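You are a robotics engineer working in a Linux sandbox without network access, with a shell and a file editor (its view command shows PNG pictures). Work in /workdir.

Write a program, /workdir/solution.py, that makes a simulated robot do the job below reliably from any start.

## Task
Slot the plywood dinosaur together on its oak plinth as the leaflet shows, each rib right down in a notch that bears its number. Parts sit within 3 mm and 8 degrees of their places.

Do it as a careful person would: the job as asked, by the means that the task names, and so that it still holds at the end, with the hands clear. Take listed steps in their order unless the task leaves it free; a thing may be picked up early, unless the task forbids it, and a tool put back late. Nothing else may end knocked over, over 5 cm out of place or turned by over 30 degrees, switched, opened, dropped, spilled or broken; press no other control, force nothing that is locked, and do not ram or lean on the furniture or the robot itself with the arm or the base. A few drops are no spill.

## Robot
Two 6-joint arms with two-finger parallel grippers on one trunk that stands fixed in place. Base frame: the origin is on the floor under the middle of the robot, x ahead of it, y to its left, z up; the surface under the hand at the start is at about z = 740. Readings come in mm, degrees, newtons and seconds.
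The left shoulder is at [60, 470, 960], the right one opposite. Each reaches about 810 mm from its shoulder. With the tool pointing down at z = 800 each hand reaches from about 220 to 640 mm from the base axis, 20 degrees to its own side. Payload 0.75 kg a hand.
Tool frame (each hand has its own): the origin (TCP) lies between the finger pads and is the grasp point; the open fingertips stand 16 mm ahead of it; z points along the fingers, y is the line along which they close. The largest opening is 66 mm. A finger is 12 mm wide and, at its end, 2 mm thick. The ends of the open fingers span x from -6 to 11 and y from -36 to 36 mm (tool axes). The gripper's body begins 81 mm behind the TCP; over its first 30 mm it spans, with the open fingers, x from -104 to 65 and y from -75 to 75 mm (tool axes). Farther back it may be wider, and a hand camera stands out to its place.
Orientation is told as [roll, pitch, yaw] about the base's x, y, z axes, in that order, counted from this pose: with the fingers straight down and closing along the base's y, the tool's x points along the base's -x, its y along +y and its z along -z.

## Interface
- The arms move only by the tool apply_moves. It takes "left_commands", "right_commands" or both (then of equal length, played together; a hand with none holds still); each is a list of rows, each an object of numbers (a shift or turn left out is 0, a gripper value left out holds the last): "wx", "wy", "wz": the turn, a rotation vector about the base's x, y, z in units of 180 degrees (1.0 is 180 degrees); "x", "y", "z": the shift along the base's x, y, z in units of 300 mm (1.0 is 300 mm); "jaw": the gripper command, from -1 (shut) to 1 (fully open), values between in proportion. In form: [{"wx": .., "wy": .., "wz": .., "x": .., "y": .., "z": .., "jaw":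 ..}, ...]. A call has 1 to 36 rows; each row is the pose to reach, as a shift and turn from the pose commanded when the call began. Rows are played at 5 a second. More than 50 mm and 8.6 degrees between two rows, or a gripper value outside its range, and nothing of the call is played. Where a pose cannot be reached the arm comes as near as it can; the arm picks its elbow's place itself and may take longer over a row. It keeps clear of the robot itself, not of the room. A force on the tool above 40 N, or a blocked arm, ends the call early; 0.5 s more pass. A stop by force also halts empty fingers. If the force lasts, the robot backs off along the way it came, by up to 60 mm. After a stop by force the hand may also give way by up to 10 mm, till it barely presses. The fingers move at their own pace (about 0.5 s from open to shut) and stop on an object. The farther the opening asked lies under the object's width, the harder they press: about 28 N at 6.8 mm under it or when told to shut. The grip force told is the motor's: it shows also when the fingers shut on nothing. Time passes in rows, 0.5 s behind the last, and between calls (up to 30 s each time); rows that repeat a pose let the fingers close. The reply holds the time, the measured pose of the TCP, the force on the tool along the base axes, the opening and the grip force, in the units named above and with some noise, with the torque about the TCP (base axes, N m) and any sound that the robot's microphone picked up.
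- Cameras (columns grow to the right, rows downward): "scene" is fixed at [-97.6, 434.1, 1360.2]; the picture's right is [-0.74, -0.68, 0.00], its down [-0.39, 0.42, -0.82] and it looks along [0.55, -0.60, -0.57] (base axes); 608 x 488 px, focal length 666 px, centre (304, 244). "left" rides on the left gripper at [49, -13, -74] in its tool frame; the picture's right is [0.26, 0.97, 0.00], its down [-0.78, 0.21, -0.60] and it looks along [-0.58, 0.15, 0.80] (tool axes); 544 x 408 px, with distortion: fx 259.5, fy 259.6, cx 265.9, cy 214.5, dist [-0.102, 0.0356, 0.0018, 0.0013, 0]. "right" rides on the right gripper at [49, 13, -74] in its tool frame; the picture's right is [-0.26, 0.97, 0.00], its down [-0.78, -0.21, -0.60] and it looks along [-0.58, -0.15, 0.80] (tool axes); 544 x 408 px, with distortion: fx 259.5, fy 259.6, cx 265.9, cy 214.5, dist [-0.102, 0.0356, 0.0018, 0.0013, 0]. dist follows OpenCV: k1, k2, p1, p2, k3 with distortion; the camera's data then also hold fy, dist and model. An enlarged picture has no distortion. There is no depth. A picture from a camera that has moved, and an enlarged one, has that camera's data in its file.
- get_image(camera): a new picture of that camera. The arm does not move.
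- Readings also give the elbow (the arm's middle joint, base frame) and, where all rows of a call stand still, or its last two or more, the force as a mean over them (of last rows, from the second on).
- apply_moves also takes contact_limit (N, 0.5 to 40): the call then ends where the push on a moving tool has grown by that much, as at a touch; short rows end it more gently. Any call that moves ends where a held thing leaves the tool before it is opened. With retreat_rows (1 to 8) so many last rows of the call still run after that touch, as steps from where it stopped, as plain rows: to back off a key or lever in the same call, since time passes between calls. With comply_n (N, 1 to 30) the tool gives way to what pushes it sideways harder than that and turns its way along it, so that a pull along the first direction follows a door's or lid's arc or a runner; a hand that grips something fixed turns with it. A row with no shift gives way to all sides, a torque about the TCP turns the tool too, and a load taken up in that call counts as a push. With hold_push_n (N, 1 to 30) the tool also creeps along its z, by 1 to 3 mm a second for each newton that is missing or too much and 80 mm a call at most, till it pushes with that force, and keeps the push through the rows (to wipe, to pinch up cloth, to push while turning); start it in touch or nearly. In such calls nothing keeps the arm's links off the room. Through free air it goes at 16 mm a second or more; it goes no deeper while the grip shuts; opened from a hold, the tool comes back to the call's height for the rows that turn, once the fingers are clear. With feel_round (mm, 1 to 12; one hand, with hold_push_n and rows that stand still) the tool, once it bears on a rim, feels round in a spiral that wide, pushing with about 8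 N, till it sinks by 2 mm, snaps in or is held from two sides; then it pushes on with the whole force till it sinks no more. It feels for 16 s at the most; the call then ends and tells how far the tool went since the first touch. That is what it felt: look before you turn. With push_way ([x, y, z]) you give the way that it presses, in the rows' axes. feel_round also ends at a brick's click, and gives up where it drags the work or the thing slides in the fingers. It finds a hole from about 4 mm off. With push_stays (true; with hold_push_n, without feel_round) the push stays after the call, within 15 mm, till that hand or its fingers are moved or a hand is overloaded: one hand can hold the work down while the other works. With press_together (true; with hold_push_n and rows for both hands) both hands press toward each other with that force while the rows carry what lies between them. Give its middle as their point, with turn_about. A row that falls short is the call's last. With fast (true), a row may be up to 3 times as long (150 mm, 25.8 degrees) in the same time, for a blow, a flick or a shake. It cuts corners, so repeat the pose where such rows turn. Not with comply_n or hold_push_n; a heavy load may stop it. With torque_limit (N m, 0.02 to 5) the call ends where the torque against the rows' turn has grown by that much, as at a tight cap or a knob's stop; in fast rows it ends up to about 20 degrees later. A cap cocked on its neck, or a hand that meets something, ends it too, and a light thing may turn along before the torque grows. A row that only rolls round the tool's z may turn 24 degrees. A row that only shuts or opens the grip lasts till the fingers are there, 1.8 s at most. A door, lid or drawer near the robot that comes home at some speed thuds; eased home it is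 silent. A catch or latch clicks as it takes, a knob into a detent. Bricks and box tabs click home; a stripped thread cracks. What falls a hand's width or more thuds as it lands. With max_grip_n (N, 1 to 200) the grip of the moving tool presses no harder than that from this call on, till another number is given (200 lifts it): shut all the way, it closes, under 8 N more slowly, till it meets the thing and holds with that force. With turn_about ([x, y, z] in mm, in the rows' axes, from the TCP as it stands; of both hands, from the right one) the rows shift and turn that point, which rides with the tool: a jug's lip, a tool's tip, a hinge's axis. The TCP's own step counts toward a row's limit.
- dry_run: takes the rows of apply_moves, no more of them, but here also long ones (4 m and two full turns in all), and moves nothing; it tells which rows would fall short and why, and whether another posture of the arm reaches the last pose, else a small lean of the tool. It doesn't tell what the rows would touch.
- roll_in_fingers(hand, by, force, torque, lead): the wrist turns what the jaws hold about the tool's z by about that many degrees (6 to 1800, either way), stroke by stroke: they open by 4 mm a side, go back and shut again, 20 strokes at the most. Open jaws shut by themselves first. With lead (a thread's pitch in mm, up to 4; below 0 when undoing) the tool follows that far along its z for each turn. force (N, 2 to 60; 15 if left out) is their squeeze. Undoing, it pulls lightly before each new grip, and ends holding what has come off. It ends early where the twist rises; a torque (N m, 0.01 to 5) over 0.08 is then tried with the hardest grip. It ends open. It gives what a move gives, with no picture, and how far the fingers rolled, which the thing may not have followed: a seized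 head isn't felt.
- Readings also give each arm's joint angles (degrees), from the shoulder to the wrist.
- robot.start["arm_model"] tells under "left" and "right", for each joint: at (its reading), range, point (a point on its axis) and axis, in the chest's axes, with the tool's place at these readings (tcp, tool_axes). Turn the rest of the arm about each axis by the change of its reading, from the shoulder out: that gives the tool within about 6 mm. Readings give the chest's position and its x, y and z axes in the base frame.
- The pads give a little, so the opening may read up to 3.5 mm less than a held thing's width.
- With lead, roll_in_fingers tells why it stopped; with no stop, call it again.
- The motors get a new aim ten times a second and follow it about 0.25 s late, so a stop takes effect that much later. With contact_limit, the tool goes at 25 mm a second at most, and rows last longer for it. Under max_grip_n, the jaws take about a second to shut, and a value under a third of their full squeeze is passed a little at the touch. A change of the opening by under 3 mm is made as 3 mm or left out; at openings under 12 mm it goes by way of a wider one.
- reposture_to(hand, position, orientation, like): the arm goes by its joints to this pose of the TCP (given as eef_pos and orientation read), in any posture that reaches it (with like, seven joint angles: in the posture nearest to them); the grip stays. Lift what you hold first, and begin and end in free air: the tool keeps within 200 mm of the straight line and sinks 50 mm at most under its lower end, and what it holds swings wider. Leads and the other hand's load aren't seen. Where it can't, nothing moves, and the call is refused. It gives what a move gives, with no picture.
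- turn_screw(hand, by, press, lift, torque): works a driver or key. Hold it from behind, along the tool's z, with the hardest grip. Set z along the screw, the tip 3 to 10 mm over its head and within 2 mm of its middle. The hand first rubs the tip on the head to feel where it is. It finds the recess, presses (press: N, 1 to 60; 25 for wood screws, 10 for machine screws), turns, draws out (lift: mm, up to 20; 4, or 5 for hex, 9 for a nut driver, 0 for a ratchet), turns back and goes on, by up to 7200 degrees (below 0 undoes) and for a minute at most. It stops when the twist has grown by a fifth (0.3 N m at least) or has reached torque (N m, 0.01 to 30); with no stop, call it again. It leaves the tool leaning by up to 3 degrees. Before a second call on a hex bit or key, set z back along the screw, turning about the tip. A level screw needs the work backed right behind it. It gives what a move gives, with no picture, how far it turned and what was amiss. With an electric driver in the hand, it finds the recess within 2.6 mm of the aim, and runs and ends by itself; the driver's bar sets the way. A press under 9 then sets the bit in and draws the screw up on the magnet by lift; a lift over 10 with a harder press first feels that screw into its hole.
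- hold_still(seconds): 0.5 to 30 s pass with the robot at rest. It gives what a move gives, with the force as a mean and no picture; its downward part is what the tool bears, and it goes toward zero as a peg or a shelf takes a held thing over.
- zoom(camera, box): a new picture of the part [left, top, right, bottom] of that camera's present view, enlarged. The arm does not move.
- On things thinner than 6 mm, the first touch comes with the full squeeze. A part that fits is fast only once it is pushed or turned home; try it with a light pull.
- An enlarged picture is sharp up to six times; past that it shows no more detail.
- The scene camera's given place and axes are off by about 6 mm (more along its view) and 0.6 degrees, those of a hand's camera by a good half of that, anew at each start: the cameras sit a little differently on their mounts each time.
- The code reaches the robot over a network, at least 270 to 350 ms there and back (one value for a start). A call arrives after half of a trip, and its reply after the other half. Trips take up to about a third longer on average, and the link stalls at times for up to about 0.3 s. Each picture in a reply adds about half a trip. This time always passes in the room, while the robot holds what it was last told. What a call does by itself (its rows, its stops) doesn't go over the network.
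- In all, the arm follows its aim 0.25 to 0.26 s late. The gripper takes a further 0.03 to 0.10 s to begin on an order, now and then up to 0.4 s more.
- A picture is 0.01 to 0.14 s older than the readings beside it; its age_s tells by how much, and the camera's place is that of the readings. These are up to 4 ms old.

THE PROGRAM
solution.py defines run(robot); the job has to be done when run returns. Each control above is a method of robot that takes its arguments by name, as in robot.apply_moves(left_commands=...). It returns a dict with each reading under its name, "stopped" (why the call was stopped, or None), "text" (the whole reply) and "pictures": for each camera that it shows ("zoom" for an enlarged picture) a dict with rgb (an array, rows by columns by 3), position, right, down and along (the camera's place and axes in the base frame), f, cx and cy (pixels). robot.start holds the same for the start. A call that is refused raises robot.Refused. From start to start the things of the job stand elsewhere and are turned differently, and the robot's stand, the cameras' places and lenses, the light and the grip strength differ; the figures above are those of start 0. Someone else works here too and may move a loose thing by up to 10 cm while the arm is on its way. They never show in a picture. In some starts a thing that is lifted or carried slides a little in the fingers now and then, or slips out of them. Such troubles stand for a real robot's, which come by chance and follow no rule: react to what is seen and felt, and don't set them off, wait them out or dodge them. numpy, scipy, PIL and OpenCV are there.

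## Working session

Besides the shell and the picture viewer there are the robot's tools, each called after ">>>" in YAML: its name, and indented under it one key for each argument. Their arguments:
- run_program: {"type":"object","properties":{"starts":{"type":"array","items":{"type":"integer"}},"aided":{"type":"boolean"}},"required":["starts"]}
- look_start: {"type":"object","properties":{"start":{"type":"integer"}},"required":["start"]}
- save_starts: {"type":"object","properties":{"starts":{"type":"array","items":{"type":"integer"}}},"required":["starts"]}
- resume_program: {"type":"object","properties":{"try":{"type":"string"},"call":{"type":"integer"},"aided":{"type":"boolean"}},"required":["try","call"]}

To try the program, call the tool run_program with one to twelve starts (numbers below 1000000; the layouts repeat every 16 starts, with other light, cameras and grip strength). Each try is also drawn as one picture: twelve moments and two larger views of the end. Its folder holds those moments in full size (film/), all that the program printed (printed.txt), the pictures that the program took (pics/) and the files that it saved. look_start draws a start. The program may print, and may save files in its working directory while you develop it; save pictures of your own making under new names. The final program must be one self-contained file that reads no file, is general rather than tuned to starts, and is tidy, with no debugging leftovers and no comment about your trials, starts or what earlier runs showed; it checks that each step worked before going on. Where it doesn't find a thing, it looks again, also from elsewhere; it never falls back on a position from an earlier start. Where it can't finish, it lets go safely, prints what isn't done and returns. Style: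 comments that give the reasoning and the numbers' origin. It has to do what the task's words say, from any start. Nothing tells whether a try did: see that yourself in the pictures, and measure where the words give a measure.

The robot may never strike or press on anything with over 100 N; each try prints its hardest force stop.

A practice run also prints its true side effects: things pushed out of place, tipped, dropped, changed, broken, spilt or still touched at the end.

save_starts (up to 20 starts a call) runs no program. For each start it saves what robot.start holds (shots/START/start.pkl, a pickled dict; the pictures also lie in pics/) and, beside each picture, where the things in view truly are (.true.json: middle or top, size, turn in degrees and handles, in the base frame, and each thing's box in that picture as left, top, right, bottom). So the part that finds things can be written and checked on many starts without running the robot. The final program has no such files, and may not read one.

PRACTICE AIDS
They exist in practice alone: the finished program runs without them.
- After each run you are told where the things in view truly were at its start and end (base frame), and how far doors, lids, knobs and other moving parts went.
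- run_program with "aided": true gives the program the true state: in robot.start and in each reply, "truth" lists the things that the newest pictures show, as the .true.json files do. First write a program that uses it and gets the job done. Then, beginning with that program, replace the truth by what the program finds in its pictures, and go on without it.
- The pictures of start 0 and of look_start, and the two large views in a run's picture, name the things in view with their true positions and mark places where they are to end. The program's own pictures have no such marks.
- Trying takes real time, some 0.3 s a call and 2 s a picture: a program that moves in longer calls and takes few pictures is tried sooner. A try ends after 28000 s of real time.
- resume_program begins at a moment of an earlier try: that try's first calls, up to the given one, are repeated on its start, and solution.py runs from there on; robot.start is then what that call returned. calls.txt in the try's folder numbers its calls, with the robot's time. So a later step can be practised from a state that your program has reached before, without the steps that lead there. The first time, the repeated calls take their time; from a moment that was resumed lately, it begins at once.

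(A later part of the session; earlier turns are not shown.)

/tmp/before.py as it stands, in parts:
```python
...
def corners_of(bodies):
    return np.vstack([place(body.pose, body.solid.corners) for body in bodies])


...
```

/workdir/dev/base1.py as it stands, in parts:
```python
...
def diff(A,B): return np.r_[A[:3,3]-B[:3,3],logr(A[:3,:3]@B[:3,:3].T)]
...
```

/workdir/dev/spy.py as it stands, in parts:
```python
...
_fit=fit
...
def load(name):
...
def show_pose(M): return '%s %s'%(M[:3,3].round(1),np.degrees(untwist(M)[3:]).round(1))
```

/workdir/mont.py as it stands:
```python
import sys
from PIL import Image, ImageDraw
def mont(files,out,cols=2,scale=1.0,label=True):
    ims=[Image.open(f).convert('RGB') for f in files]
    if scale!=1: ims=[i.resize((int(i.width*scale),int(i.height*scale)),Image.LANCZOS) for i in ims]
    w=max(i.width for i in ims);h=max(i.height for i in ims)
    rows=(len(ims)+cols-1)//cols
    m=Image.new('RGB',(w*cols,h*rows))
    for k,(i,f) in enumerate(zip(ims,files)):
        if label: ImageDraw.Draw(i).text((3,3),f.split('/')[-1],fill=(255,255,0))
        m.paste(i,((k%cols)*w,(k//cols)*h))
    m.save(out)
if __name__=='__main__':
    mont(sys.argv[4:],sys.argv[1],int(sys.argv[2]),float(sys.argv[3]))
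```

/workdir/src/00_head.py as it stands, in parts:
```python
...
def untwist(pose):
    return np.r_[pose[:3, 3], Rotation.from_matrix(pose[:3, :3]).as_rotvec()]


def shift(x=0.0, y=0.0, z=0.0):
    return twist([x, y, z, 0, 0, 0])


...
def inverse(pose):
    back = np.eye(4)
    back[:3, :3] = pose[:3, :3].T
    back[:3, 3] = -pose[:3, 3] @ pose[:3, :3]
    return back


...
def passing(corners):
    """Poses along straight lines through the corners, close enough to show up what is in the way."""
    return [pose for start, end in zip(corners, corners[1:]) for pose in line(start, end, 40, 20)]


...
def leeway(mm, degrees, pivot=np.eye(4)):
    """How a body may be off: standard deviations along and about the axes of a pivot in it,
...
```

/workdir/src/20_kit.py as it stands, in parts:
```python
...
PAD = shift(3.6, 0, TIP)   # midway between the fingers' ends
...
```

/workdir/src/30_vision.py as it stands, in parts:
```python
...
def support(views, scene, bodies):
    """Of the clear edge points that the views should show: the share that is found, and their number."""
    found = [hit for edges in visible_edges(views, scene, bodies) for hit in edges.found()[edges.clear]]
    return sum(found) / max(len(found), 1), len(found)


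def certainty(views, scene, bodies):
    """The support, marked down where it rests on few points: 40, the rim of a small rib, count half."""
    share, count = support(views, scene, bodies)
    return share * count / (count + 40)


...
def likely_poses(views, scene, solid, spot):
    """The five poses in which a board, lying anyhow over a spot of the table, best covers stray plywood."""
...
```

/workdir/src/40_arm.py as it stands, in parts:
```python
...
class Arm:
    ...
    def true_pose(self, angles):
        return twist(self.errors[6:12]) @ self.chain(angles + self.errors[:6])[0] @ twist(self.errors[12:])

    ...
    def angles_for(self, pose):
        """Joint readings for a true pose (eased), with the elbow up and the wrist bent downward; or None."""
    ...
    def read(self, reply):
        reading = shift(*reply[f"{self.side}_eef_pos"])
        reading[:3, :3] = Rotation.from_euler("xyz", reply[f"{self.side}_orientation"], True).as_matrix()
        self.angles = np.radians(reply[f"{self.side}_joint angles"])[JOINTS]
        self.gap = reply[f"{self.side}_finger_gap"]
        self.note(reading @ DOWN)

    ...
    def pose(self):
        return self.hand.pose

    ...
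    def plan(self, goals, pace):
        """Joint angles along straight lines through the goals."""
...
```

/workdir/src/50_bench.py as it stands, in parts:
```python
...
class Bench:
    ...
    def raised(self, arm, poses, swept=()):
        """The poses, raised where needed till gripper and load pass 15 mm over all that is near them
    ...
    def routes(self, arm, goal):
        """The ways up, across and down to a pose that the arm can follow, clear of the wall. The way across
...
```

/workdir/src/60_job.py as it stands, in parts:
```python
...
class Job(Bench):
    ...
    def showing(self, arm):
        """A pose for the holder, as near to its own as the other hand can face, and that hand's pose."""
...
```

```bash
cd /workdir; P=runs/057_start172/pics; python3 mont.py /tmp/o.jpg 3 1 $P/515_zoom.png $P/525_zoom.png $P/528_zoom.png $P/529_zoom.png $P/531_zoom.png $P/574_zoom.png; cat runs/057_start172/printed.txt; grep -n "DROP\|Setback\|=== seat\|sits" runs/057_start172/log.txt
```

```text
+...+..X RuntimeError('gave up: the left arm has no way to [ 296.  107. 1035.]') real 1699
12:=== seat 0 leg frame
19:DROP leg frame left [450. 100. 952.] at 60
20:Setback: test drop.
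57:  sits 0.5 mm 0.6 deg
59:=== seat 1 leg frame
78:  sits 0.2 mm 0.4 deg
80:=== seat 2 backbone
99:  sits 0.6 mm 0.7 deg
101:=== seat 3 rib 1
118:  sits 0.6 mm 0.6 deg
120:=== seat 4 rib 2
126:DROP rib 2 left [354. 131. 924.] at 277
128:Setback: test drop.
166:  sits 0.3 mm 0.6 deg
168:=== seat 5 rib 3
185:  sits 0.3 mm 0.4 deg
187:=== seat 6 rib 4
207:  sits 0.3 mm 0.1 deg
209:=== seat 7 rib 5
228:Setback: the rib 5 sticks 6 mm over its seat.
230:Setback: the left arm has no way to [ 296.  106. 1035.].
232:Setback: the left arm has no way to [ 296.  107. 1035.].
234:Setback: the left arm has no way to [ 296.  107. 1035.].
236:Setback: the left arm has no way to [ 296.  107. 1035.].
238:Setback: the left arm has no way to [ 296.  107. 1035.].
```

View /tmp/o.jpg

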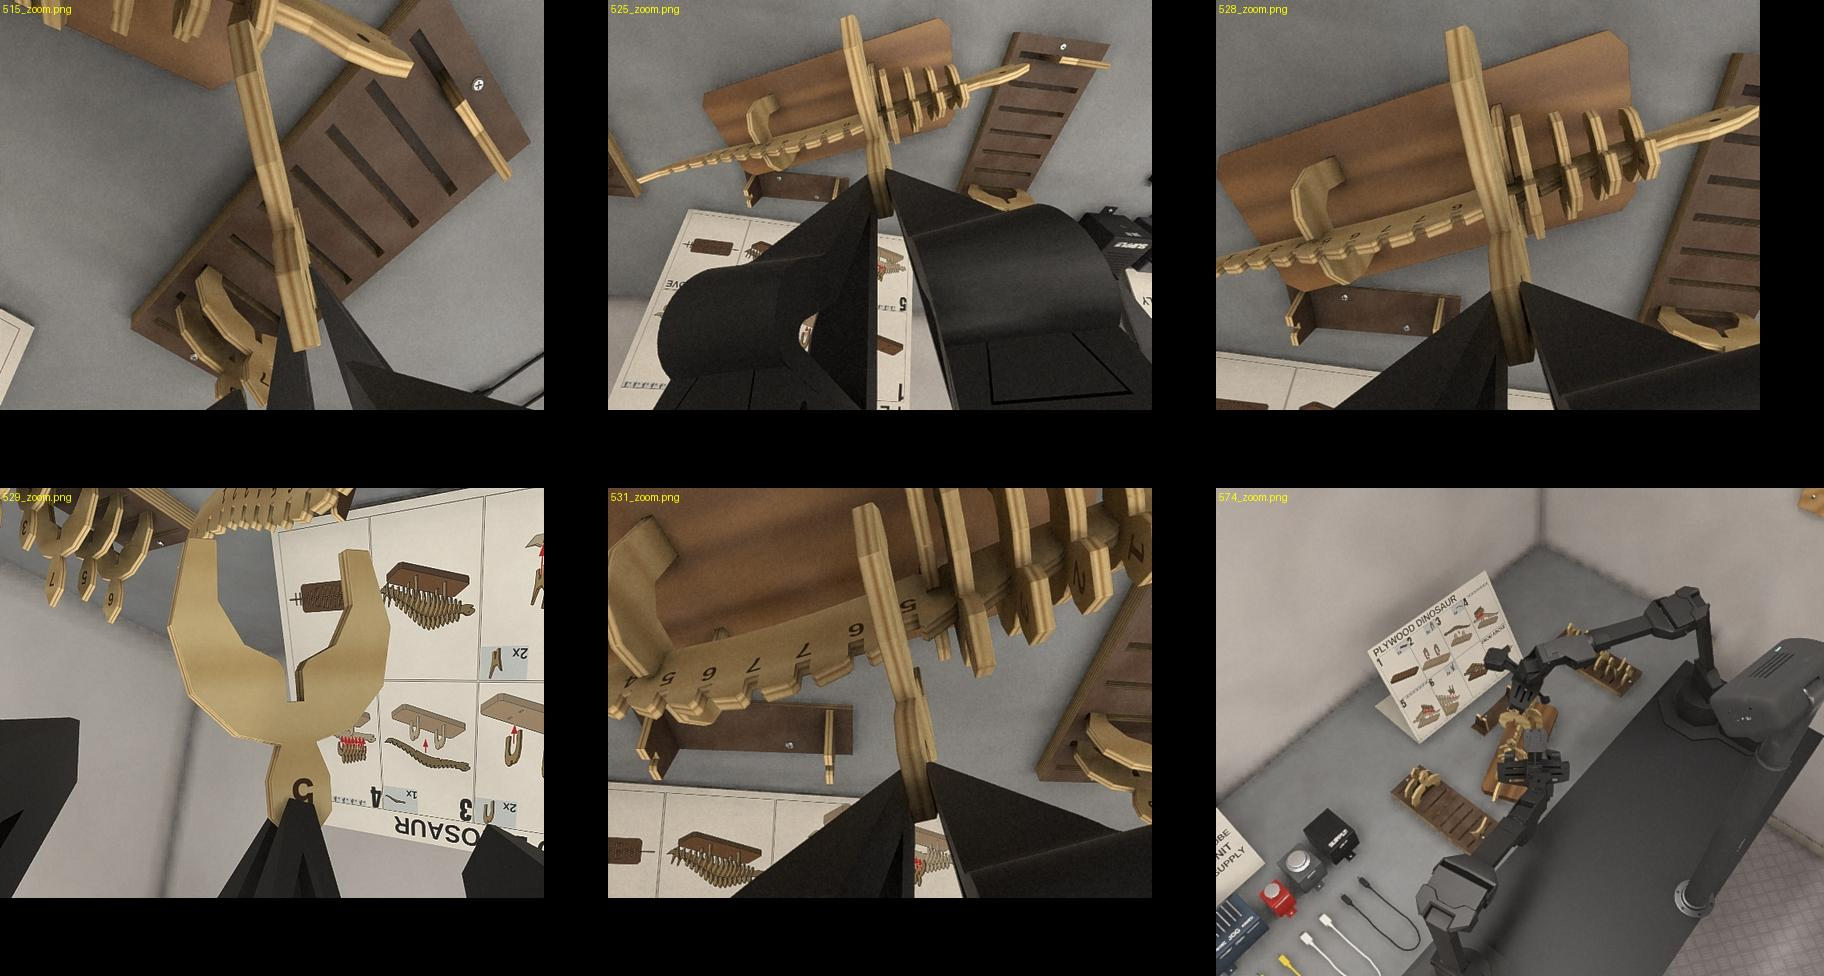

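```bash
cd /workdir; cat > dev/an30.py <<'E'
import glob,re,numpy as np
rows=[]
for f in sorted(glob.glob('/workdir/runs/05[2467]*/log.txt')):
    L=open(f).read().split('\n'); prev=None
    for i,l in enumerate(L):
        if re.search(r' inspect \|',l): prev=l
        if re.search(r' insert \|',l):
            s=float(re.findall(r'sup ([\d.]+)/',l)[0]); p=float(re.findall(r'([\d.]+)/\d+',prev)[-1])
            nxt=[x for x in L[i+1:i+9] if 'debt' in x or 'Setback' in x or 'sits' in x]
            out=[x[:60] for x in L[i+1:i+14] if 'Setback' in x or 'sits' in x][:1]
            rows.append((s,p,f[14:26],l.split('|')[1][:60],out))
s=np.array([r[0] for r in rows]); print(len(s),np.percentile(s,[0,1,2,5,10,25,50,75]))
for r in sorted(rows,key=lambda r:r[0])[:22]: print(r)
print()
for r in rows:
    if r[4] and 'Setback' in r[4][0]: print(r)
E
python3 dev/an30.py
```

```text
581 [0.55  0.658 0.67  0.74  0.78  0.83  0.88  0.92 ]
(0.55, 0.83, '052_start142', ' spike d=[0.1 0.1 0. ] [ 0. -0. -0.] sup 0.55/60', ['  sits 0.4 mm 0.8 deg'])
(0.58, 0.82, '052_start144', ' rib 6 d=[-0.1  0.2 -0.1] [ 0.1 -0.  -0.1] sup 0.58/85', ['Setback: the rib 6 does not show in its seat.'])
(0.6, 0.87, '052_start151', ' rib 6 d=[-0.   0.1 -0.1] [ 0.  -0.  -0.2] sup 0.60/89', ['  sits 0.4 mm 0.7 deg'])
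(0.62, 0.71, '054_start152', ' backbone d=[-0.2  0.1  0. ] [ 0.  -0.1 -0.2] sup 0.62/64', ['  sits 0.2 mm 0.2 deg'])
(0.64, 0.9, '052_start143', ' rib 2 d=[-0.  -0.1 -0.1] [-0.1 -0.  -0.3] sup 0.64/64', ['  sits 0.2 mm 0.2 deg'])
(0.65, 0.81, '054_start166', ' spike d=[-0.  0.  0.] [ 0.1 -0.  -0. ] sup 0.65/43', ['  sits 0.3 mm 0.4 deg'])
(0.66, 0.73, '052_start140', ' backbone d=[ 0.1  0.1 -0. ] [ 0.1  0.  -0.1] sup 0.66/94', ['  sits 0.1 mm 0.4 deg'])
(0.66, 0.88, '052_start140', ' spike d=[ 0.  -0.  -0.1] [ 0.   0.  -0.1] sup 0.66/58', ['  sits 0.4 mm 0.7 deg'])
(0.66, 0.86, '052_start142', ' leg frame d=[-0.4  0.2 -0.1] [ 0.2  0.1 -0.3] sup 0.66/87', ['Setback: the leg frame sticks 4 mm over its seat.'])
(0.66, 0.97, '054_start165', ' spike d=[0.2 0.  0. ] [ 0.1 -0.  -0.1] sup 0.66/50', ['  sits 0.1 mm 0.4 deg'])
(0.67, 0.81, '052_start142', ' spike d=[ 0.1 -0.   0.1] [-0. -0. -0.] sup 0.67/58', ['  sits 0.4 mm 1.0 deg'])
(0.67, 0.99, '052_start149', ' spike d=[ 0.1 -0.   0.1] [ 0.  -0.  -0.1] sup 0.67/52', ['  sits 0.1 mm 0.4 deg'])
(0.67, 0.91, '054_start166', ' rib 7 d=[ 0.  0. -0.] [-0. -0. -0.] sup 0.67/88', ['  sits 0.4 mm 0.8 deg'])
(0.7, 0.8, '052_start144', ' rib 5 d=[ 0.   0.2 -0.1] [ 0.1 -0.   0.1] sup 0.70/71', ['  sits 0.1 mm 0.3 deg'])
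(0.7, 0.9, '054_start163', ' rib 6 d=[ 0.   0.1 -0. ] [ 0.1 -0.  -0. ] sup 0.70/89', ['  sits 0.2 mm 0.3 deg'])
(0.71, 0.97, '052_start143', ' spike d=[0.1 0.  0. ] [ 0. -0.  0.] sup 0.71/45', ['  sits 0.3 mm 0.6 deg'])
(0.71, 0.85, '052_start144', ' rib 4 d=[ 0. -0. -0.] [-0.  -0.   0.1] sup 0.71/59', ['  sits 0.1 mm 0.3 deg'])
(0.71, 0.79, '052_start144', ' rib 7 d=[-0.1  0.1 -0. ] [ 0.1 -0.  -0. ] sup 0.71/85', ['  sits 0.5 mm 0.3 deg'])
(0.71, 0.69, '052_start145', ' backbone d=[ 0.   0.1 -0.2] [ 0.2  0.  -0.1] sup 0.71/91', ['  sits 0.2 mm 0.5 deg'])
(0.71, 0.89, '054_start157', ' rib 5 d=[ 0.  0. -0.] [ 0. -0.  0.] sup 0.71/76', ['  sits 0.2 mm 0.5 deg'])
(0.72, 0.83, '052_start146', ' rib 3 d=[ 0.1 -0.  -0. ] [ 0. -0.  0.] sup 0.72/67', ['  sits 0.2 mm 0.3 deg'])
(0.72, 0.94, '054_start169', ' rib 7 d=[-0.  0. -0.] [0. 0. 0.] sup 0.72/89', ['  sits 0.2 mm 0.4 deg'])

(0.66, 0.86, '052_start142', ' leg frame d=[-0.4  0.2 -0.1] [ 0.2  0.1 -0.3] sup 0.66/87', ['Setback: the leg frame sticks 4 mm over its seat.'])
(0.58, 0.82, '052_start144', ' rib 6 d=[-0.1  0.2 -0.1] [ 0.1 -0.  -0.1] sup 0.58/85', ['Setback: the rib 6 does not show in its seat.'])
(0.73, 0.93, '057_start172', ' rib 5 d=[-0.   0.1 -0.1] [ 0.  -0.  -0.1] sup 0.73/88', ['Setback: the rib 5 sticks 6 mm over its seat.'])
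(0.87, 0.83, '057_start178', ' rib 7 d=[-0.2  0.1  0. ] [-0.  0. -0.] sup 0.87/103', ['Setback: the rib 7 sticks 6 mm over its seat.'])
```

```bash
cd /workdir; cat > dev/an31.py <<'E'
exec(open('/workdir/dev/off.py').read())
import sys
for f in sys.argv[1:]:
    views,scene,bodies,free,search=load(f)
    part=bodies[0]; b0=part.local; pad=inverse(part.local)@PAD
    for name,sl,se in (('now',leeway((.5,.3,.5),.4,pad),False),('wide',leeway((3,.3,3),(.4,3,.4),pad),True)):
        part.local=b0; _fit(views,scene,bodies,{part:sl},se); d=untwist(inverse(b0)@part.local)
        print(f[14:],part.name,name,d[:3].round(1),np.degrees(d[3:]).round(1),'%.2f/%d'%support(views,scene,bodies))
E
python3 dev/an31.py /workdir/runs/057_start172/fits/*_insert.pkl /workdir/runs/057_start178/fits/*_insert.pkl
```

```text
057_start172/fits/080_insert.pkl leg frame now [ 0.2 -0.1 -0. ] [ 0.  -0.  -0.1] 0.85/81
057_start172/fits/080_insert.pkl leg frame wide [ 0.3 -0.1 -0.1] [ 0.  -0.1 -0.1] 0.85/81
057_start172/fits/089_insert.pkl leg frame now [-0.1  0.1  0. ] [ 0.   0.  -0.1] 0.88/73
057_start172/fits/089_insert.pkl leg frame wide [-0.4  0.1  0. ] [ 0.   0.2 -0. ] 0.88/73
057_start172/fits/097_insert.pkl backbone now [-0.  -0.1 -0. ] [-0.1  0.   0. ] 0.83/102
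057_start172/fits/097_insert.pkl backbone wide [-0.2 -0.1  0. ] [-0.   0.1  0. ] 0.85/101
057_start172/fits/106_insert.pkl rib 1 now [-0.1 -0.1 -0. ] [-0.1  0.  -0. ] 0.85/48
057_start172/fits/106_insert.pkl rib 1 wide [-0.5 -0.1  0.1] [-0.1  0.3  0. ] 0.85/46
057_start172/fits/130_insert.pkl rib 2 now [ 0.1 -0.1  0. ] [ 0. -0. -0.] 0.86/57
057_start172/fits/130_insert.pkl rib 2 wide [ 0.2 -0.1 -0.1] [0.  0.1 0. ] 0.86/57
057_start172/fits/138_insert.pkl rib 3 now [-0.1 -0.  -0. ] [ 0.1  0.  -0. ] 0.84/67
057_start172/fits/138_insert.pkl rib 3 wide [ 0.1  0.  -0.5] [ 0.   0.2 -0. ] 0.87/67
057_start172/fits/147_insert.pkl rib 4 now [ 0.2 -0.   0.1] [-0.  -0.1  0.1] 0.88/57
057_start172/fits/147_insert.pkl rib 4 wide [ 0.3 -0.1  0.1] [-0.  -0.2  0.1] 0.86/56
057_start172/fits/156_insert.pkl rib 5 now [-0.   0.1 -0.1] [ 0.  -0.  -0.1] 0.73/88
057_start172/fits/156_insert.pkl rib 5 wide [-1.   0.1 -3.7] [-0.  -0.  -0.1] 0.85/93
057_start178/fits/065_insert.pkl leg frame now [-0.1  0.1 -0.1] [ 0.1 -0.  -0.1] 0.81/80
057_start178/fits/065_insert.pkl leg frame wide [-0.3  0.1 -0.8] [ 0.1 -0.2 -0.1] 0.81/79
057_start178/fits/081_insert.pkl leg frame now [ 0.2 -0.  -0. ] [-0.  -0.  -0.1] 0.83/81
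057_start178/fits/081_insert.pkl leg frame wide [ 0.3 -0.  -0.5] [ 0.   0.1 -0.1] 0.82/82
057_start178/fits/093_insert.pkl backbone now [ 0.  -0.1 -0. ] [-0.  0.  0.] 0.83/96
057_start178/fits/093_insert.pkl backbone wide [-0.4 -0.1 -0.3] [ 0.   0.5 -0. ] 0.86/97
057_start178/fits/103_insert.pkl rib 1 now [ 0.  -0.2  0.1] [-0.1  0.   0.1] 0.80/55
057_start178/fits/103_insert.pkl rib 1 wide [-0.2 -0.1  0.3] [-0.1  0.3  0. ] 0.78/55
057_start178/fits/111_insert.pkl rib 2 now [ 0.  -0.1  0.1] [-0.1  0.   0.1] 0.94/65
057_start178/fits/111_insert.pkl rib 2 wide [ 0.2 -0.1  0.1] [-0.1  0.1  0.1] 0.94/66
057_start178/fits/119_insert.pkl rib 3 now [ 0.2 -0.1  0.1] [-0.1 -0.1  0. ] 0.81/63
057_start178/fits/119_insert.pkl rib 3 wide [ 0.5 -0.1 -0. ] [-0.1 -0.4 -0. ] 0.84/64
057_start178/fits/135_insert.pkl rib 4 now [-0.2  0.   0.1] [-0.   0.1  0.1] 0.88/67
057_start178/fits/135_insert.pkl rib 4 wide [-0.4  0.   0.1] [-0.   0.4  0.1] 0.88/67
057_start178/fits/143_insert.pkl rib 5 now [0.1 0.  0. ] [ 0.1 -0.  -0. ] 0.89/94
057_start178/fits/143_insert.pkl rib 5 wide [0.3 0.  0.2] [ 0.  -0.4 -0. ] 0.90/94
057_start178/fits/152_insert.pkl rib 6 now [ 0.1  0.2 -0. ] [ 0.1 -0.  -0.1] 0.85/97
057_start178/fits/152_insert.pkl rib 6 wide [ 0.3  0.2 -0.3] [ 0.1 -0.1 -0.1] 0.87/97
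057_start178/fits/160_insert.pkl rib 7 now [-0.2  0.1  0. ] [-0.  0. -0.] 0.87/103
057_start178/fits/160_insert.pkl rib 7 wide [-1.   0.2 -0. ] [0.  0.6 0. ] 0.88/104
057_start178/fits/167_insert.pkl rib 7 now [-0.1 -0.1  0. ] [-0.1  0.   0. ] 0.89/99
057_start178/fits/167_insert.pkl rib 7 wide [-0.9  0.   0.2] [-0.   0.6  0.1] 0.87/99
057_start178/fits/176_insert.pkl rib 1 now [-0.  0. -0.] [-0.  0.  0.] 0.83/71
057_start178/fits/176_insert.pkl rib 1 wide [ 0.2 -0.  -0.1] [0.  0.4 0. ] 0.83/71
057_start178/fits/184_insert.pkl rib 2 now [-0.1  0.   0.1] [-0.   0.   0.1] 0.86/58
057_start178/fits/184_insert.pkl rib 2 wide [-0.3  0.  -0.2] [-0.   0.1  0.1] 0.86/58
```

```bash
cd /workdir; cat > dev/an32.py <<'E'
exec(open('/workdir/dev/off.py').read())
import sys
for f in ('r518','r519','r520'):
    b=load('/workdir/runs/057_start172/%s.pkl'%f); L,R=b.left,b.right
    shown,station=b.showing(R)
    print(f,'R',show_pose(R.pose),'shown',show_pose(shown)); print(' L',show_pose(L.pose),np.degrees(L.angles).round(),'\n st',show_pose(station),np.degrees(L.angles_for(station)).round())
    print(' routes',len(list(b.routes(L,station))), 'limits',np.degrees(L.limits).round().tolist())
    start,angles=L.pose,L.angles_for(station)
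    arc=[L.true_pose(x) for x in np.linspace(L.angles,angles,7)]
    way=b.raised(L,arc,passing(arc))+[station]
    for w in way: a=L.angles_for(w); print('   ',show_pose(w),None if a is None else np.degrees(a).round())
    try: print(np.degrees(np.abs(np.diff([L.angles,*L.plan(way,40)],axis=0)).max(0)))
    except Trouble as e: print(e)
E
python3 dev/an32.py
```

```text
r518 R [369.6 -63.9 938.7] [-30.6 157.5   5.4] shown [ 369.6  -63.9 1016.9] [-30.6 157.5   5.4]
 L [ 247.2   30.5 1032.3] [ 49.9 110.1 -27.4] [ 79.  -3. 119. -77.  28.  91.] 
 st [ 296.3  106.4 1035.4] [ 70.1 103.2 -40.5] [ 50. -13. 129.  74.  17. -81.]
 routes 0 limits [[-175.0, 175.0], [-104.0, 70.0], [2.0, 178.0], [-175.0, 175.0], [-105.0, 126.0], [-175.0, 175.0]]
    [ 247.2   30.5 1032.3] [ 49.9 110.1 -27.4] [ 79.  -3. 119. -77.  28.  91.]
    [ 256.6   61.6 1002.7] [ 57.7 117.9 -21.5] [ 74.  -4. 121. -52.  26.  63.]
    [254.6  81.6 985.4] [ 66.  122.5 -22.4] [ 69.  -6. 122. -27.  24.  34.]
    [251.2  90.8 982.3] [ 72.6 122.5 -28.2] [ 64.  -8. 124.  -1.  23.   5.]
    [254.7  93.6 992.5] [ 75.6 118.1 -35.4] [ 59.  -9. 126.  24.  21. -24.]
    [ 269.7   96.6 1012. ] [ 74.5 110.9 -40.3] [ 55. -11. 127.  49.  19. -52.]
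    [ 296.3  106.4 1035.4] [ 70.1 103.2 -40.5] [ 50. -13. 129.  74.  17. -81.]
    [ 296.3  106.4 1035.4] [ 70.1 103.2 -40.5] [ 50. -13. 129.  74.  17. -81.]
[ 4.79  1.74  1.62 25.12  1.84 28.76]
r519 R [ 369.6  -63.1 1014.6] [-30.7 157.6   5. ] shown [ 369.6  -63.1 1016.7] [-30.7 157.6   5. ]
 L [ 247.2   30.5 1032.2] [ 49.9 110.1 -27.4] [ 79.  -3. 119. -77.  28.  91.] 
 st [ 296.4  106.9 1035.3] [ 70.2 103.1 -40.5] [ 50. -13. 129.  74.  17. -81.]
 routes 0 limits [[-175.0, 175.0], [-104.0, 70.0], [2.0, 178.0], [-175.0, 175.0], [-105.0, 126.0], [-175.0, 175.0]]
    [ 247.2   30.5 1032.2] [ 49.9 110.1 -27.4] [ 79.  -3. 119. -77.  28.  91.]
    [ 256.7   61.8 1002.5] [ 57.7 117.9 -21.5] [ 74.  -4. 121. -52.  26.  63.]
    [254.7  81.9 985.1] [ 66.  122.5 -22.3] [ 69.  -6. 122. -27.  24.  34.]
    [251.3  91.2 982.1] [ 72.6 122.6 -28.1] [ 64.  -8. 124.  -1.  23.   5.]
    [254.8  94.  992.2] [ 75.6 118.2 -35.4] [ 59.  -9. 126.  24.  21. -24.]
    [ 269.8   97.1 1011.7] [ 74.5 110.9 -40.3] [ 55. -11. 127.  49.  19. -53.]
    [ 296.4  106.9 1035.3] [ 70.2 103.1 -40.5] [ 50. -13. 129.  74.  17. -81.]
    [ 296.4  106.9 1035.3] [ 70.2 103.1 -40.5] [ 50. -13. 129.  74.  17. -81.]
[ 4.81  1.75  1.63 25.14  1.82 28.8 ]
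r520 R [ 369.6  -62.8 1015.8] [-30.7 157.6   5.2] shown [ 369.6  -62.8 1016.8] [-30.7 157.6   5.2]
 L [ 247.2   30.5 1032.2] [ 49.9 110.1 -27.4] [ 79.  -3. 119. -77.  28.  91.] 
 st [ 296.3  107.3 1035.3] [ 70.1 103.2 -40.5] [ 50. -13. 129.  74.  17. -81.]
 routes 0 limits [[-175.0, 175.0], [-104.0, 70.0], [2.0, 178.0], [-175.0, 175.0], [-105.0, 126.0], [-175.0, 175.0]]
    [ 247.2   30.5 1032.2] [ 49.9 110.1 -27.4] [ 79.  -3. 119. -77.  28.  91.]
    [ 256.7   61.8 1002.6] [ 57.7 117.9 -21.5] [ 74.  -4. 121. -52.  26.  63.]
    [254.8  82.  985.2] [ 66.  122.5 -22.3] [ 69.  -6. 122. -27.  24.  34.]
    [251.4  91.4 982.1] [ 72.6 122.6 -28.1] [ 64.  -8. 124.  -1.  23.   5.]
    [254.8  94.3 992.3] [ 75.6 118.2 -35.4] [ 59. -10. 126.  24.  21. -24.]
    [ 269.8   97.4 1011.8] [ 74.5 110.9 -40.3] [ 55. -11. 127.  49.  19. -52.]
    [ 296.3  107.3 1035.3] [ 70.1 103.2 -40.5] [ 50. -13. 129.  74.  17. -81.]
    [ 296.3  107.3 1035.3] [ 70.1 103.2 -40.5] [ 50. -13. 129.  74.  17. -81.]
[ 4.82  1.76  1.64 25.14  1.82 28.79]
```

```bash
cd /workdir; cat dev/ed.py; grep -n "DROP\|Setback\|=== seat\|sits\|pick\|hand over" runs/057_start177/log.txt | tail -22; tail -32 runs/057_start177/log.txt | cut -c1-260; ls runs/057_start177/*.pkl
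```

```text
def sub(f,a,b,n=1):
    s=open(f).read(); assert s.count(a)==n,(f,a[:60],s.count(a)); open(f,'w').write(s.replace(a,b))
def cut(f,a,z,b):
    "replaces from the start of a up to the start of z"
    s=open(f).read(); assert s.count(a)==1,(f,a,s.count(a)); i=s.index(a); j=s.index(z,i+1) if z else len(s); open(f,'w').write(s[:i]+b+s[j:])
H='src/00_head.py';S='src/10_solids.py';K='src/20_kit.py';V='src/30_vision.py';A='src/40_arm.py';B='src/50_bench.py';J='src/60_job.py'
231: pick right 25.0 [617. -21. 742.] [ 0.   1.  88.9] [-69.3 -69.3 -69.3]
238: hand over 10
241: hand over 1
255:  sits 0.1 mm 0.2 deg
257:=== seat 9 rib 7
259: pick left 6.0 [488. 108. 745.] [25.1 -0.  51. ] [-155.9    0.    90. ]
263: hand over 0
277:  sits 0.5 mm 0.4 deg
279:=== seat 10 rib 1
281: pick right 6.0 [ 375. -544.  745.] [ 0.  0. 47.] [-171.7    0.    54.1]
296:  sits 0.4 mm 0.8 deg
298:=== seat 11 rib 2
300: pick right 6.0 [ 315. -544.  745.] [ 0.  0. 56.] [-177.3    0.    31.3]
304:DROP rib 2 right [ 320. -523.  926.] at 653
306:Setback: test drop.
314: pick right 6.0 [ 297. -353.  770.] [-0.7  0.  52.4] [  0.  -71.5   0. ]
326:Setback: the rib 2 does not lie in the fingers as it should.
336:Setback: the rib 2 does not lie in the fingers as it should.
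346: hand over 12
349:Setback: the right arm cannot reach [ 353.  -28. 1010.].
351:Setback: the right arm cannot reach [ 355.  -25. 1009.].
353:Setback: the right arm cannot reach [ 355.  -25. 1009.].
  fit199@695 inspect S | rib 2 d=[ 0.6 -0.   0.2] [-0.  -0.2 -0. ] sup 0.44/82
  fit200@695 inspect | rib 2 d=[ 0.3 -0.   0.2] [-0. -0. -0.] |  d=[-0.2 -0.1 -0.1] [ 0. -0.  0.] sup 0.56/151 0.75/145
  fit201@695 inspect S | rib 2 d=[0.6 0.  0.2] [-0.  -0.3 -0. ] sup 0.44/82
  fit202@695 inspect | rib 2 d=[ 0.3 -0.   0.2] [-0.  0. -0.] |  d=[-0.2 -0.1 -0.1] [ 0. -0.  0.] sup 0.57/151 0.76/145
Setback: the rib 2 does not lie in the fingers as it should.
   !! trouble at 695
  fit203@698 inspect S | rib 2 d=[ 0.7 -0.1  0.6] [-0.1 -0.4 -0. ] sup 0.58/85
  fit204@698 inspect | rib 2 d=[ 0.2  0.  -0.2] [-0.  0.  0.] |  d=[-0.1 -0.  -0.2] [-0. -0.  0.] sup 0.70/153 0.76/143
  fit205@698 inspect S | rib 2 d=[ 0.7 -0.1  0.6] [-0.1 -0.4 -0. ] sup 0.58/84
  fit206@698 inspect | rib 2 d=[ 0.2  0.  -0.2] [-0. -0.  0.] |  d=[-0.1 -0.  -0.2] [-0. -0.  0.] sup 0.69/153 0.76/143
  fit207@698 inspect S | rib 2 d=[ 0.7 -0.1  0.6] [-0.1 -0.4 -0. ] sup 0.58/84
  fit208@698 inspect | rib 2 d=[ 0.2  0.  -0.2] [-0.  0.  0.] |  d=[-0.1 -0.  -0.2] [-0. -0.  0.] sup 0.70/153 0.77/143
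  fit209@698 inspect S | rib 2 d=[ 0.7 -0.1  0.6] [-0.1 -0.4 -0. ] sup 0.58/85
  fit210@698 inspect | rib 2 d=[ 0.2  0.  -0.2] [-0.  0.  0.] |  d=[-0.1 -0.  -0.2] [-0. -0.  0.] sup 0.70/153 0.76/143
 hand over 12
  fit211@704 take S | rib 2 d=[-0.3 -0.7 -0.8] [0.  0.4 0.1] sup 0.94/80
 1.5 1.3 take miss 18 [-0.4  0.6 -0.2] take miss 18 [-0.2  0.3  0.3]
Setback: the right arm cannot reach [ 353.  -28. 1010.].
   !! trouble at 711
Setback: the right arm cannot reach [ 355.  -25. 1009.].
   !! trouble at 712
Setback: the right arm cannot reach [ 355.  -25. 1009.].
   !! trouble at 713
Traceback (most recent call last):
  File "solution.py", line 1912, in insist
    self.recover(trouble)
    ~~~~~~~~~~~~^^^^^^^^^
  File "solution.py", line 2068, in recover
    if count[0]>5: raise RuntimeError('gave up: %s'%tr)
                   ^^^^^^^^^^^^^^^^^^^^^^^^^^^^^^^^^^^^
RuntimeError: gave up: the right arm cannot reach [ 355.  -25. 1009.]
saved fail at 713
runs/057_start177/fail.pkl
runs/057_start177/r179.pkl
runs/057_start177/r266.pkl
runs/057_start177/r466.pkl
runs/057_start177/r655.pkl
runs/057_start177/r692.pkl
runs/057_start177/r695.pkl
runs/057_start177/r711.pkl
runs/057_start177/r712.pkl
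runs/057_start177/replies.pkl
runs/057_start177/s1.pkl
runs/057_start177/s10.pkl
runs/057_start177/s11.pkl
runs/057_start177/s2.pkl
runs/057_start177/s3.pkl
runs/057_start177/s4.pkl
runs/057_start177/s5.pkl
runs/057_start177/s6.pkl
runs/057_start177/s7.pkl
runs/057_start177/s8.pkl
runs/057_start177/s9.pkl
```

```bash
cd /workdir; for s in 180 181; do echo == $s; awk '/DROP/{n=NR} {a[NR]=$0} END{for(i=n;i<=NR;i++)print a[i]}' runs/057_start$s/log.txt | cut -c1-200 | grep -v "find_part S" | head -12; ls runs/057_start$s/fits | grep lost | head -8; done
```

```text
== 180
DROP rib 5 right [389.  53. 967.] at 681
   !!  ['heard: thud']
Setback: test drop.
   !! trouble at 683
  lies [414.7 -95.9 832.7] [ -54.3  -87.9 -104. ] [421.1 -54.4 836.5]
  lies [ 423.  -106.2  840.3] [-51.9 -97.  -96.6] [425.6 -64.2 838.8]
Setback: the rib 5 is not to be found.
   !! trouble at 745
  lies [ 422.1 -128.2  833.4] [-36.8 -80.1 -92.5] [415.4 -87.8 843.2]
  lies [424.3 -95.5 834.1] [-50.2 -94.1 -99.3] [427.1 -53.5 835. ]
  lies [ 312.  -460.2  846.8] [-35.3  38.8 -12.4] [ 339.1 -440.8  872.5]
Setback: the rib 5 is not to be found.
217_lost.pkl
225_lost.pkl
233_lost.pkl
249_lost.pkl
265_lost.pkl
275_lost.pkl
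283_lost.pkl
291_lost.pkl
== 181
DROP rib 7 left [483. 207. 941.] at 671
   !!  ['heard: thud']
Setback: test drop.
   !! trouble at 673
  lies [462.7 340.9 838.1] [-118.9 -109.5  -38.2] [471.4 365.3 793.1]
  lies [ 261.2 -315.2  867.1] [-28.1  66.6 -19.2] [ 309.4 -305.2  883.2]
Setback: the rib 7 is not to be found.
   !! trouble at 733
  lies [ 256.7 -326.8  854.5] [-31.2  58.7 -16.3] [ 301.6 -311.6  875.4]
Setback: the rib 7 is not to be found.
   !! trouble at 783
  lies [461.3 341.5 835.5] [-117.6 -104.   -43.2] [471.  369.8 793.2]
391_lost.pkl
685_lost.pkl
701_lost.pkl
709_lost.pkl
717_lost.pkl
725_lost.pkl
743_lost.pkl
751_lost.pkl
```

```bash
cd /workdir; cat > dev/an33.py <<'E'
exec(open('/workdir/dev/off.py').read())
b=load('/workdir/runs/057_start177/r711.pkl'); L,R=b.left,b.right
print(show_pose(R.pose),np.degrees(R.angles).round(),R.held,L.held and L.held.name)
lim=R.limits.copy(); R.limits=lim*1.2
for z in range(0,110,10):
    p=R.pose@shift(z=-z); a=R.angles_for(p); print(z,None if a is None else np.degrees(a).round())
E
python3 dev/an33.py; python3 dev/an17.py runs/057_start180/fits/217_lost.pkl 2>&1 | tail -3; cat dev/an17.py; grep -n "def likely_poses" -A48 src/30_vision.py
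```

```text
[ 360.6  -15.4 1007.7] [-97.7 -58.8 -87.6] [ 56.  13. 121. 174.  38.   1.] None rib 2
0 [ 56.  13. 121. 174.  38.   1.]
10 [ 56.  11. 123. 174.  38.   1.]
20 [ 56.  10. 125. 174.  39.   1.]
30 [ 56.   8. 127. 174.  39.   2.]
40 [ 56.   6. 129. 174.  40.   2.]
50 [ 56.   5. 131. 174.  40.   2.]
60 [ 56.   3. 133. 173.  40.   2.]
70 [ 56.   1. 135. 173.  41.   2.]
80 [ 55.  -1. 137. 173.  41.   2.]
90 [ 55.  -2. 139. 173.  41.   2.]
100 [ 55.  -4. 141. 173.  41.   2.]
    views,scene,bodies,free,search=load(f); _fit(views,scene,bodies,free,search)
    ^^^^^^^^^^^^^^^^^^^^^^^^^^^^^^
ValueError: not enough values to unpack (expected 5, got 4)
exec(open('/workdir/dev/off.py').read())
import sys
ims=[]
for f in sys.argv[1:]:
    views,scene,bodies,free,search=load(f); _fit(views,scene,bodies,free,search)
    ims.append(cv2.resize(overlay(views[0],scene,bodies,2),(900,675),interpolation=cv2.INTER_AREA))
cv2.imwrite('/tmp/o.jpg',np.hstack(ims)[...,::-1])
281:def likely_poses(views, scene, solid, spot):
282-    """The five poses in which a board, lying anyhow over a spot of the table, best covers stray plywood."""
283-    cell, wide = 3.0, 150 + solid.box[1, 0]
284-    low = spot + (-wide, -wide, -cell / 2)
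285-    grid = low + cell * np.moveaxis(np.indices(np.int32(np.array([2 * wide, 2 * wide, 200]) / cell)), 0, -1)
286-    stray = stray_plywood(views, scene, grid)
287-    stray[[0, -1]] = stray[:, [0, -1]] = stray[..., [0, -1]] = -1
288-    chance, middle = np.random.default_rng(0), solid.corners.mean(0)
289-    points = chance.uniform(*solid.box[..., :2], (2000, 2)) @ [[1, 0, 0], [0, 0, 1]]
290-    points = points[solid.outside(points) < -1][:150] - middle
291-    # Each guess begins with one of its points on a likely spot; every other one lies flat.
292-    count, odds = 20000, np.maximum(gaussian_filter(stray, 1), 1e-3).ravel() ** 4
293-    turns = Rotation.random(count, chance).as_matrix()
294-    turns[::2] = Rotation.from_euler("xz", chance.uniform((90, 0), (90, 360), (count // 2, 2)), True).as_matrix()
295-    middles = (chance.choice(grid.reshape(-1, 3), count, p=odds / odds.sum())
296-               - np.einsum("nij,nj->ni", turns, chance.choice(points, count)))
297-
298-    def merits(field, middles, turns):
299-        cells = np.int32(np.rint((middles[:, None] + points @ turns.swapaxes(1, 2) - low) / cell))
300-        return field.take(np.ravel_multi_index(cells.T, field.shape, mode="clip")).mean(0)
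301-
302-    # The better guesses each climb on their own, in ever smaller steps and in an ever sharper field.
303-    for count, blur, mm in ((600, 1, 4), (200, .7, 2.5), (60, .5, 1.5)):
304-        field = gaussian_filter(stray, blur)
305-        best = np.argsort(-merits(field, middles, turns))[:count]
306-        middles, turns = middles[best], turns[best]
307-        for _ in range(150):
308-            steps = chance.normal(size=(count, 6)) * chance.uniform(0, mm, (count, 1))
309-            swings = Rotation.from_rotvec(steps[:, 3:] / solid.box[1].max() * 2).as_matrix()
310-            moved = middles + steps[:, :3], turns @ swings
311-            better = merits(field, *moved) > merits(field, middles, turns)
312-            middles[better], turns[better] = moved[0][better], moved[1][better]
313-    poses = []
314-    for best in np.argsort(-merits(field, middles, turns)):
315-        pose = frame(middles[best], turns[best].T) @ shift(*-middle)
316-        if all(max(apart(pose @ flip, other)) > 10 for other in poses for flip in (np.eye(4), FLIP)):
317-            poses.append(pose)
318-    return poses[:5]
319-
320-
```

```bash
cd /workdir; cat > dev/an34.py <<'E'
exec(open('/workdir/dev/off.py').read())
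import sys
for f in sys.argv[1:]:
    views,things,part,spot=load(f); print(f,len(views),spot.round())
    if np.linalg.norm(spot[:2]-(450,150))<130:
        for p in likely_poses(views,things,part.solid,spot): part.local=p; print('  ',show_pose(p),corners_of([part]).mean(0).round(),'%.2f'%certainty(views,things+[part],[part]))
        cv2.imwrite('/tmp/o.jpg',np.hstack([np.uint8(v.rgb) for v in views])[...,::-1])
E
python3 dev/an34.py $(ls /workdir/runs/057_start180/fits/*_lost.pkl | head -6)
```

```text
/workdir/runs/057_start180/fits/217_lost.pkl 4 [358.  65. 740.]
   [321.   98.3 746.3] [  9.1 -17.   22.5] [314.  92. 772.] 0.20
   [326.2  90.3 748. ] [ -3.6 -21.8  47.9] [316.  88. 774.] 0.14
   [324.2  92.3 744.1] [ -2.6 -16.1  39.3] [317.  91. 771.] 0.20
   [326.4  87.8 744. ] [-11.9 -15.3  45.5] [318.  90. 770.] 0.21
   [314.6  85.9 746.7] [ -20.5  -29.5 -159.3] [320.  96. 772.] 0.20
/workdir/runs/057_start180/fits/225_lost.pkl 4 [416.  61. 740.]
   [318.7  96.4 743. ] [  11.4    7.4 -152.9] [315.  93. 770.] 0.22
   [303.9  92.4 788.9] [-33.2 125.4   1.5] [324.  98. 771.] 0.08
   [322.8  93.  744.1] [ -1.8 -15.3  35.5] [316.  92. 771.] 0.18
   [329.8  96.  790.3] [158.6  40.6 -72.6] [310.  91. 772.] 0.19
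   [314.4  86.2 748. ] [ -31.7  -31.9 -158.6] [323.  98. 772.] 0.09
/workdir/runs/057_start180/fits/233_lost.pkl 4 [ 402. -179.  740.]
/workdir/runs/057_start180/fits/249_lost.pkl 4 [ 519. -263.  740.]
/workdir/runs/057_start180/fits/265_lost.pkl 4 [ 423. -589.  740.]
/workdir/runs/057_start180/fits/275_lost.pkl 4 [358.  65. 740.]
   [315.   88.3 746. ] [ -23.2  -30.3 -161.6] [321.  99. 771.] 0.13
   [317.1  88.4 744.1] [  -6.1  -26.  -162.2] [318.  97. 770.] 0.20
   [319.1  91.3 743.6] [   6.2  -17.3 -162.3] [316.  97. 770.] 0.14
   [319.9  99.2 743.9] [  6.2 -13.   19.2] [314.  95. 771.] 0.19
   [326.8  88.1 745. ] [ -9.7 -18.1  49.9] [317.  89. 771.] 0.18
```

View /tmp/o.jpg

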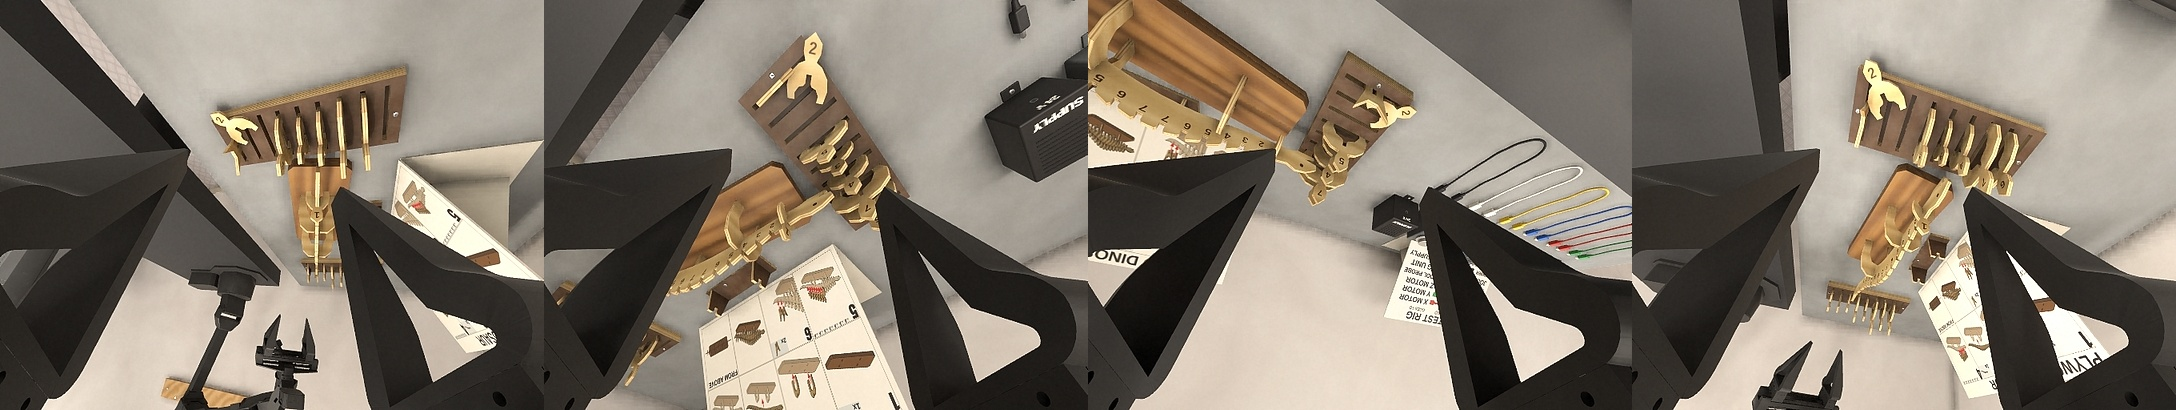

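```bash
cd /workdir; ls runs/057_start180/fits/*_lost.pkl | xargs -n1 basename | tr '\n' ' '; python3 dev/an34.py $(ls /workdir/runs/057_start180/fits/*_lost.pkl | awk -F/ '$NF>="683"' | head -5)
```

```text
217_lost.pkl 225_lost.pkl 233_lost.pkl 249_lost.pkl 265_lost.pkl 275_lost.pkl 283_lost.pkl 291_lost.pkl 307_lost.pkl 323_lost.pkl 333_lost.pkl 341_lost.pkl 349_lost.pkl 365_lost.pkl 373_lost.pkl 383_lost.pkl 391_lost.pkl 399_lost.pkl 415_lost.pkl 431_lost.pkl 449_lost.pkl 536_lost.pkl 569_lost.pkl 695_lost.pkl 712_lost.pkl 729_lost.pkl 737_lost.pkl 745_lost.pkl 755_lost.pkl 771_lost.pkl 788_lost.pkl 796_lost.pkl 804_lost.pkl 822_lost.pkl 839_lost.pkl 856_lost.pkl 864_lost.pkl 872_lost.pkl 882_lost.pkl 899_lost.pkl 915_lost.pkl 923_lost.pkl 931_lost.pkl 941_lost.pkl 958_lost.pkl 975_lost.pkl 983_lost.pkl 991_lost.pkl /workdir/runs/057_start180/fits/695_lost.pkl 4 [389.  53. 740.]
   [416.5 -91.7 834.4] [ -47.1  -90.9 -101.6] [418. -50. 838.] 0.41
   [439.5 -19.2 810.8] [  2.5 -59.3  90.5] [419. -45. 836.] 0.39
   [ 422.2 -108.6  841.7] [-33.4 -94.7 -95.4] [415. -67. 845.] 0.13
   [432.7 -36.7 819.5] [  8.1 -63.   99.2] [416. -67. 844.] 0.44
   [424.9 -53.2 821.6] [ 14.3 -58.8  94.7] [411. -84. 847.] 0.41
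/workdir/runs/057_start180/fits/712_lost.pkl 4 [416.  61. 740.]
   [419.4 -92.9 833. ] [ -45.6  -91.1 -102. ] [421. -51. 837.] 0.47
   [ 419.6 -104.4  840.9] [-46.6 -98.4 -98.1] [420. -62. 840.] 0.35
   [ 422.4 -108.7  835.8] [-35.4 -89.8 -97.7] [417. -67. 842.] 0.37
   [440.5 -13.5 807.6] [ 10.3 -60.8  91.4] [423. -43. 832.] 0.31
   [406.5 -95.8 890.5] [-79.4 108.5  54.8] [409. -61. 867.] 0.21
/workdir/runs/057_start180/fits/729_lost.pkl 4 [ 402. -179.  740.]
/workdir/runs/057_start180/fits/737_lost.pkl 4 [ 519. -263.  740.]
/workdir/runs/057_start180/fits/745_lost.pkl 4 [ 423. -589.  740.]
```

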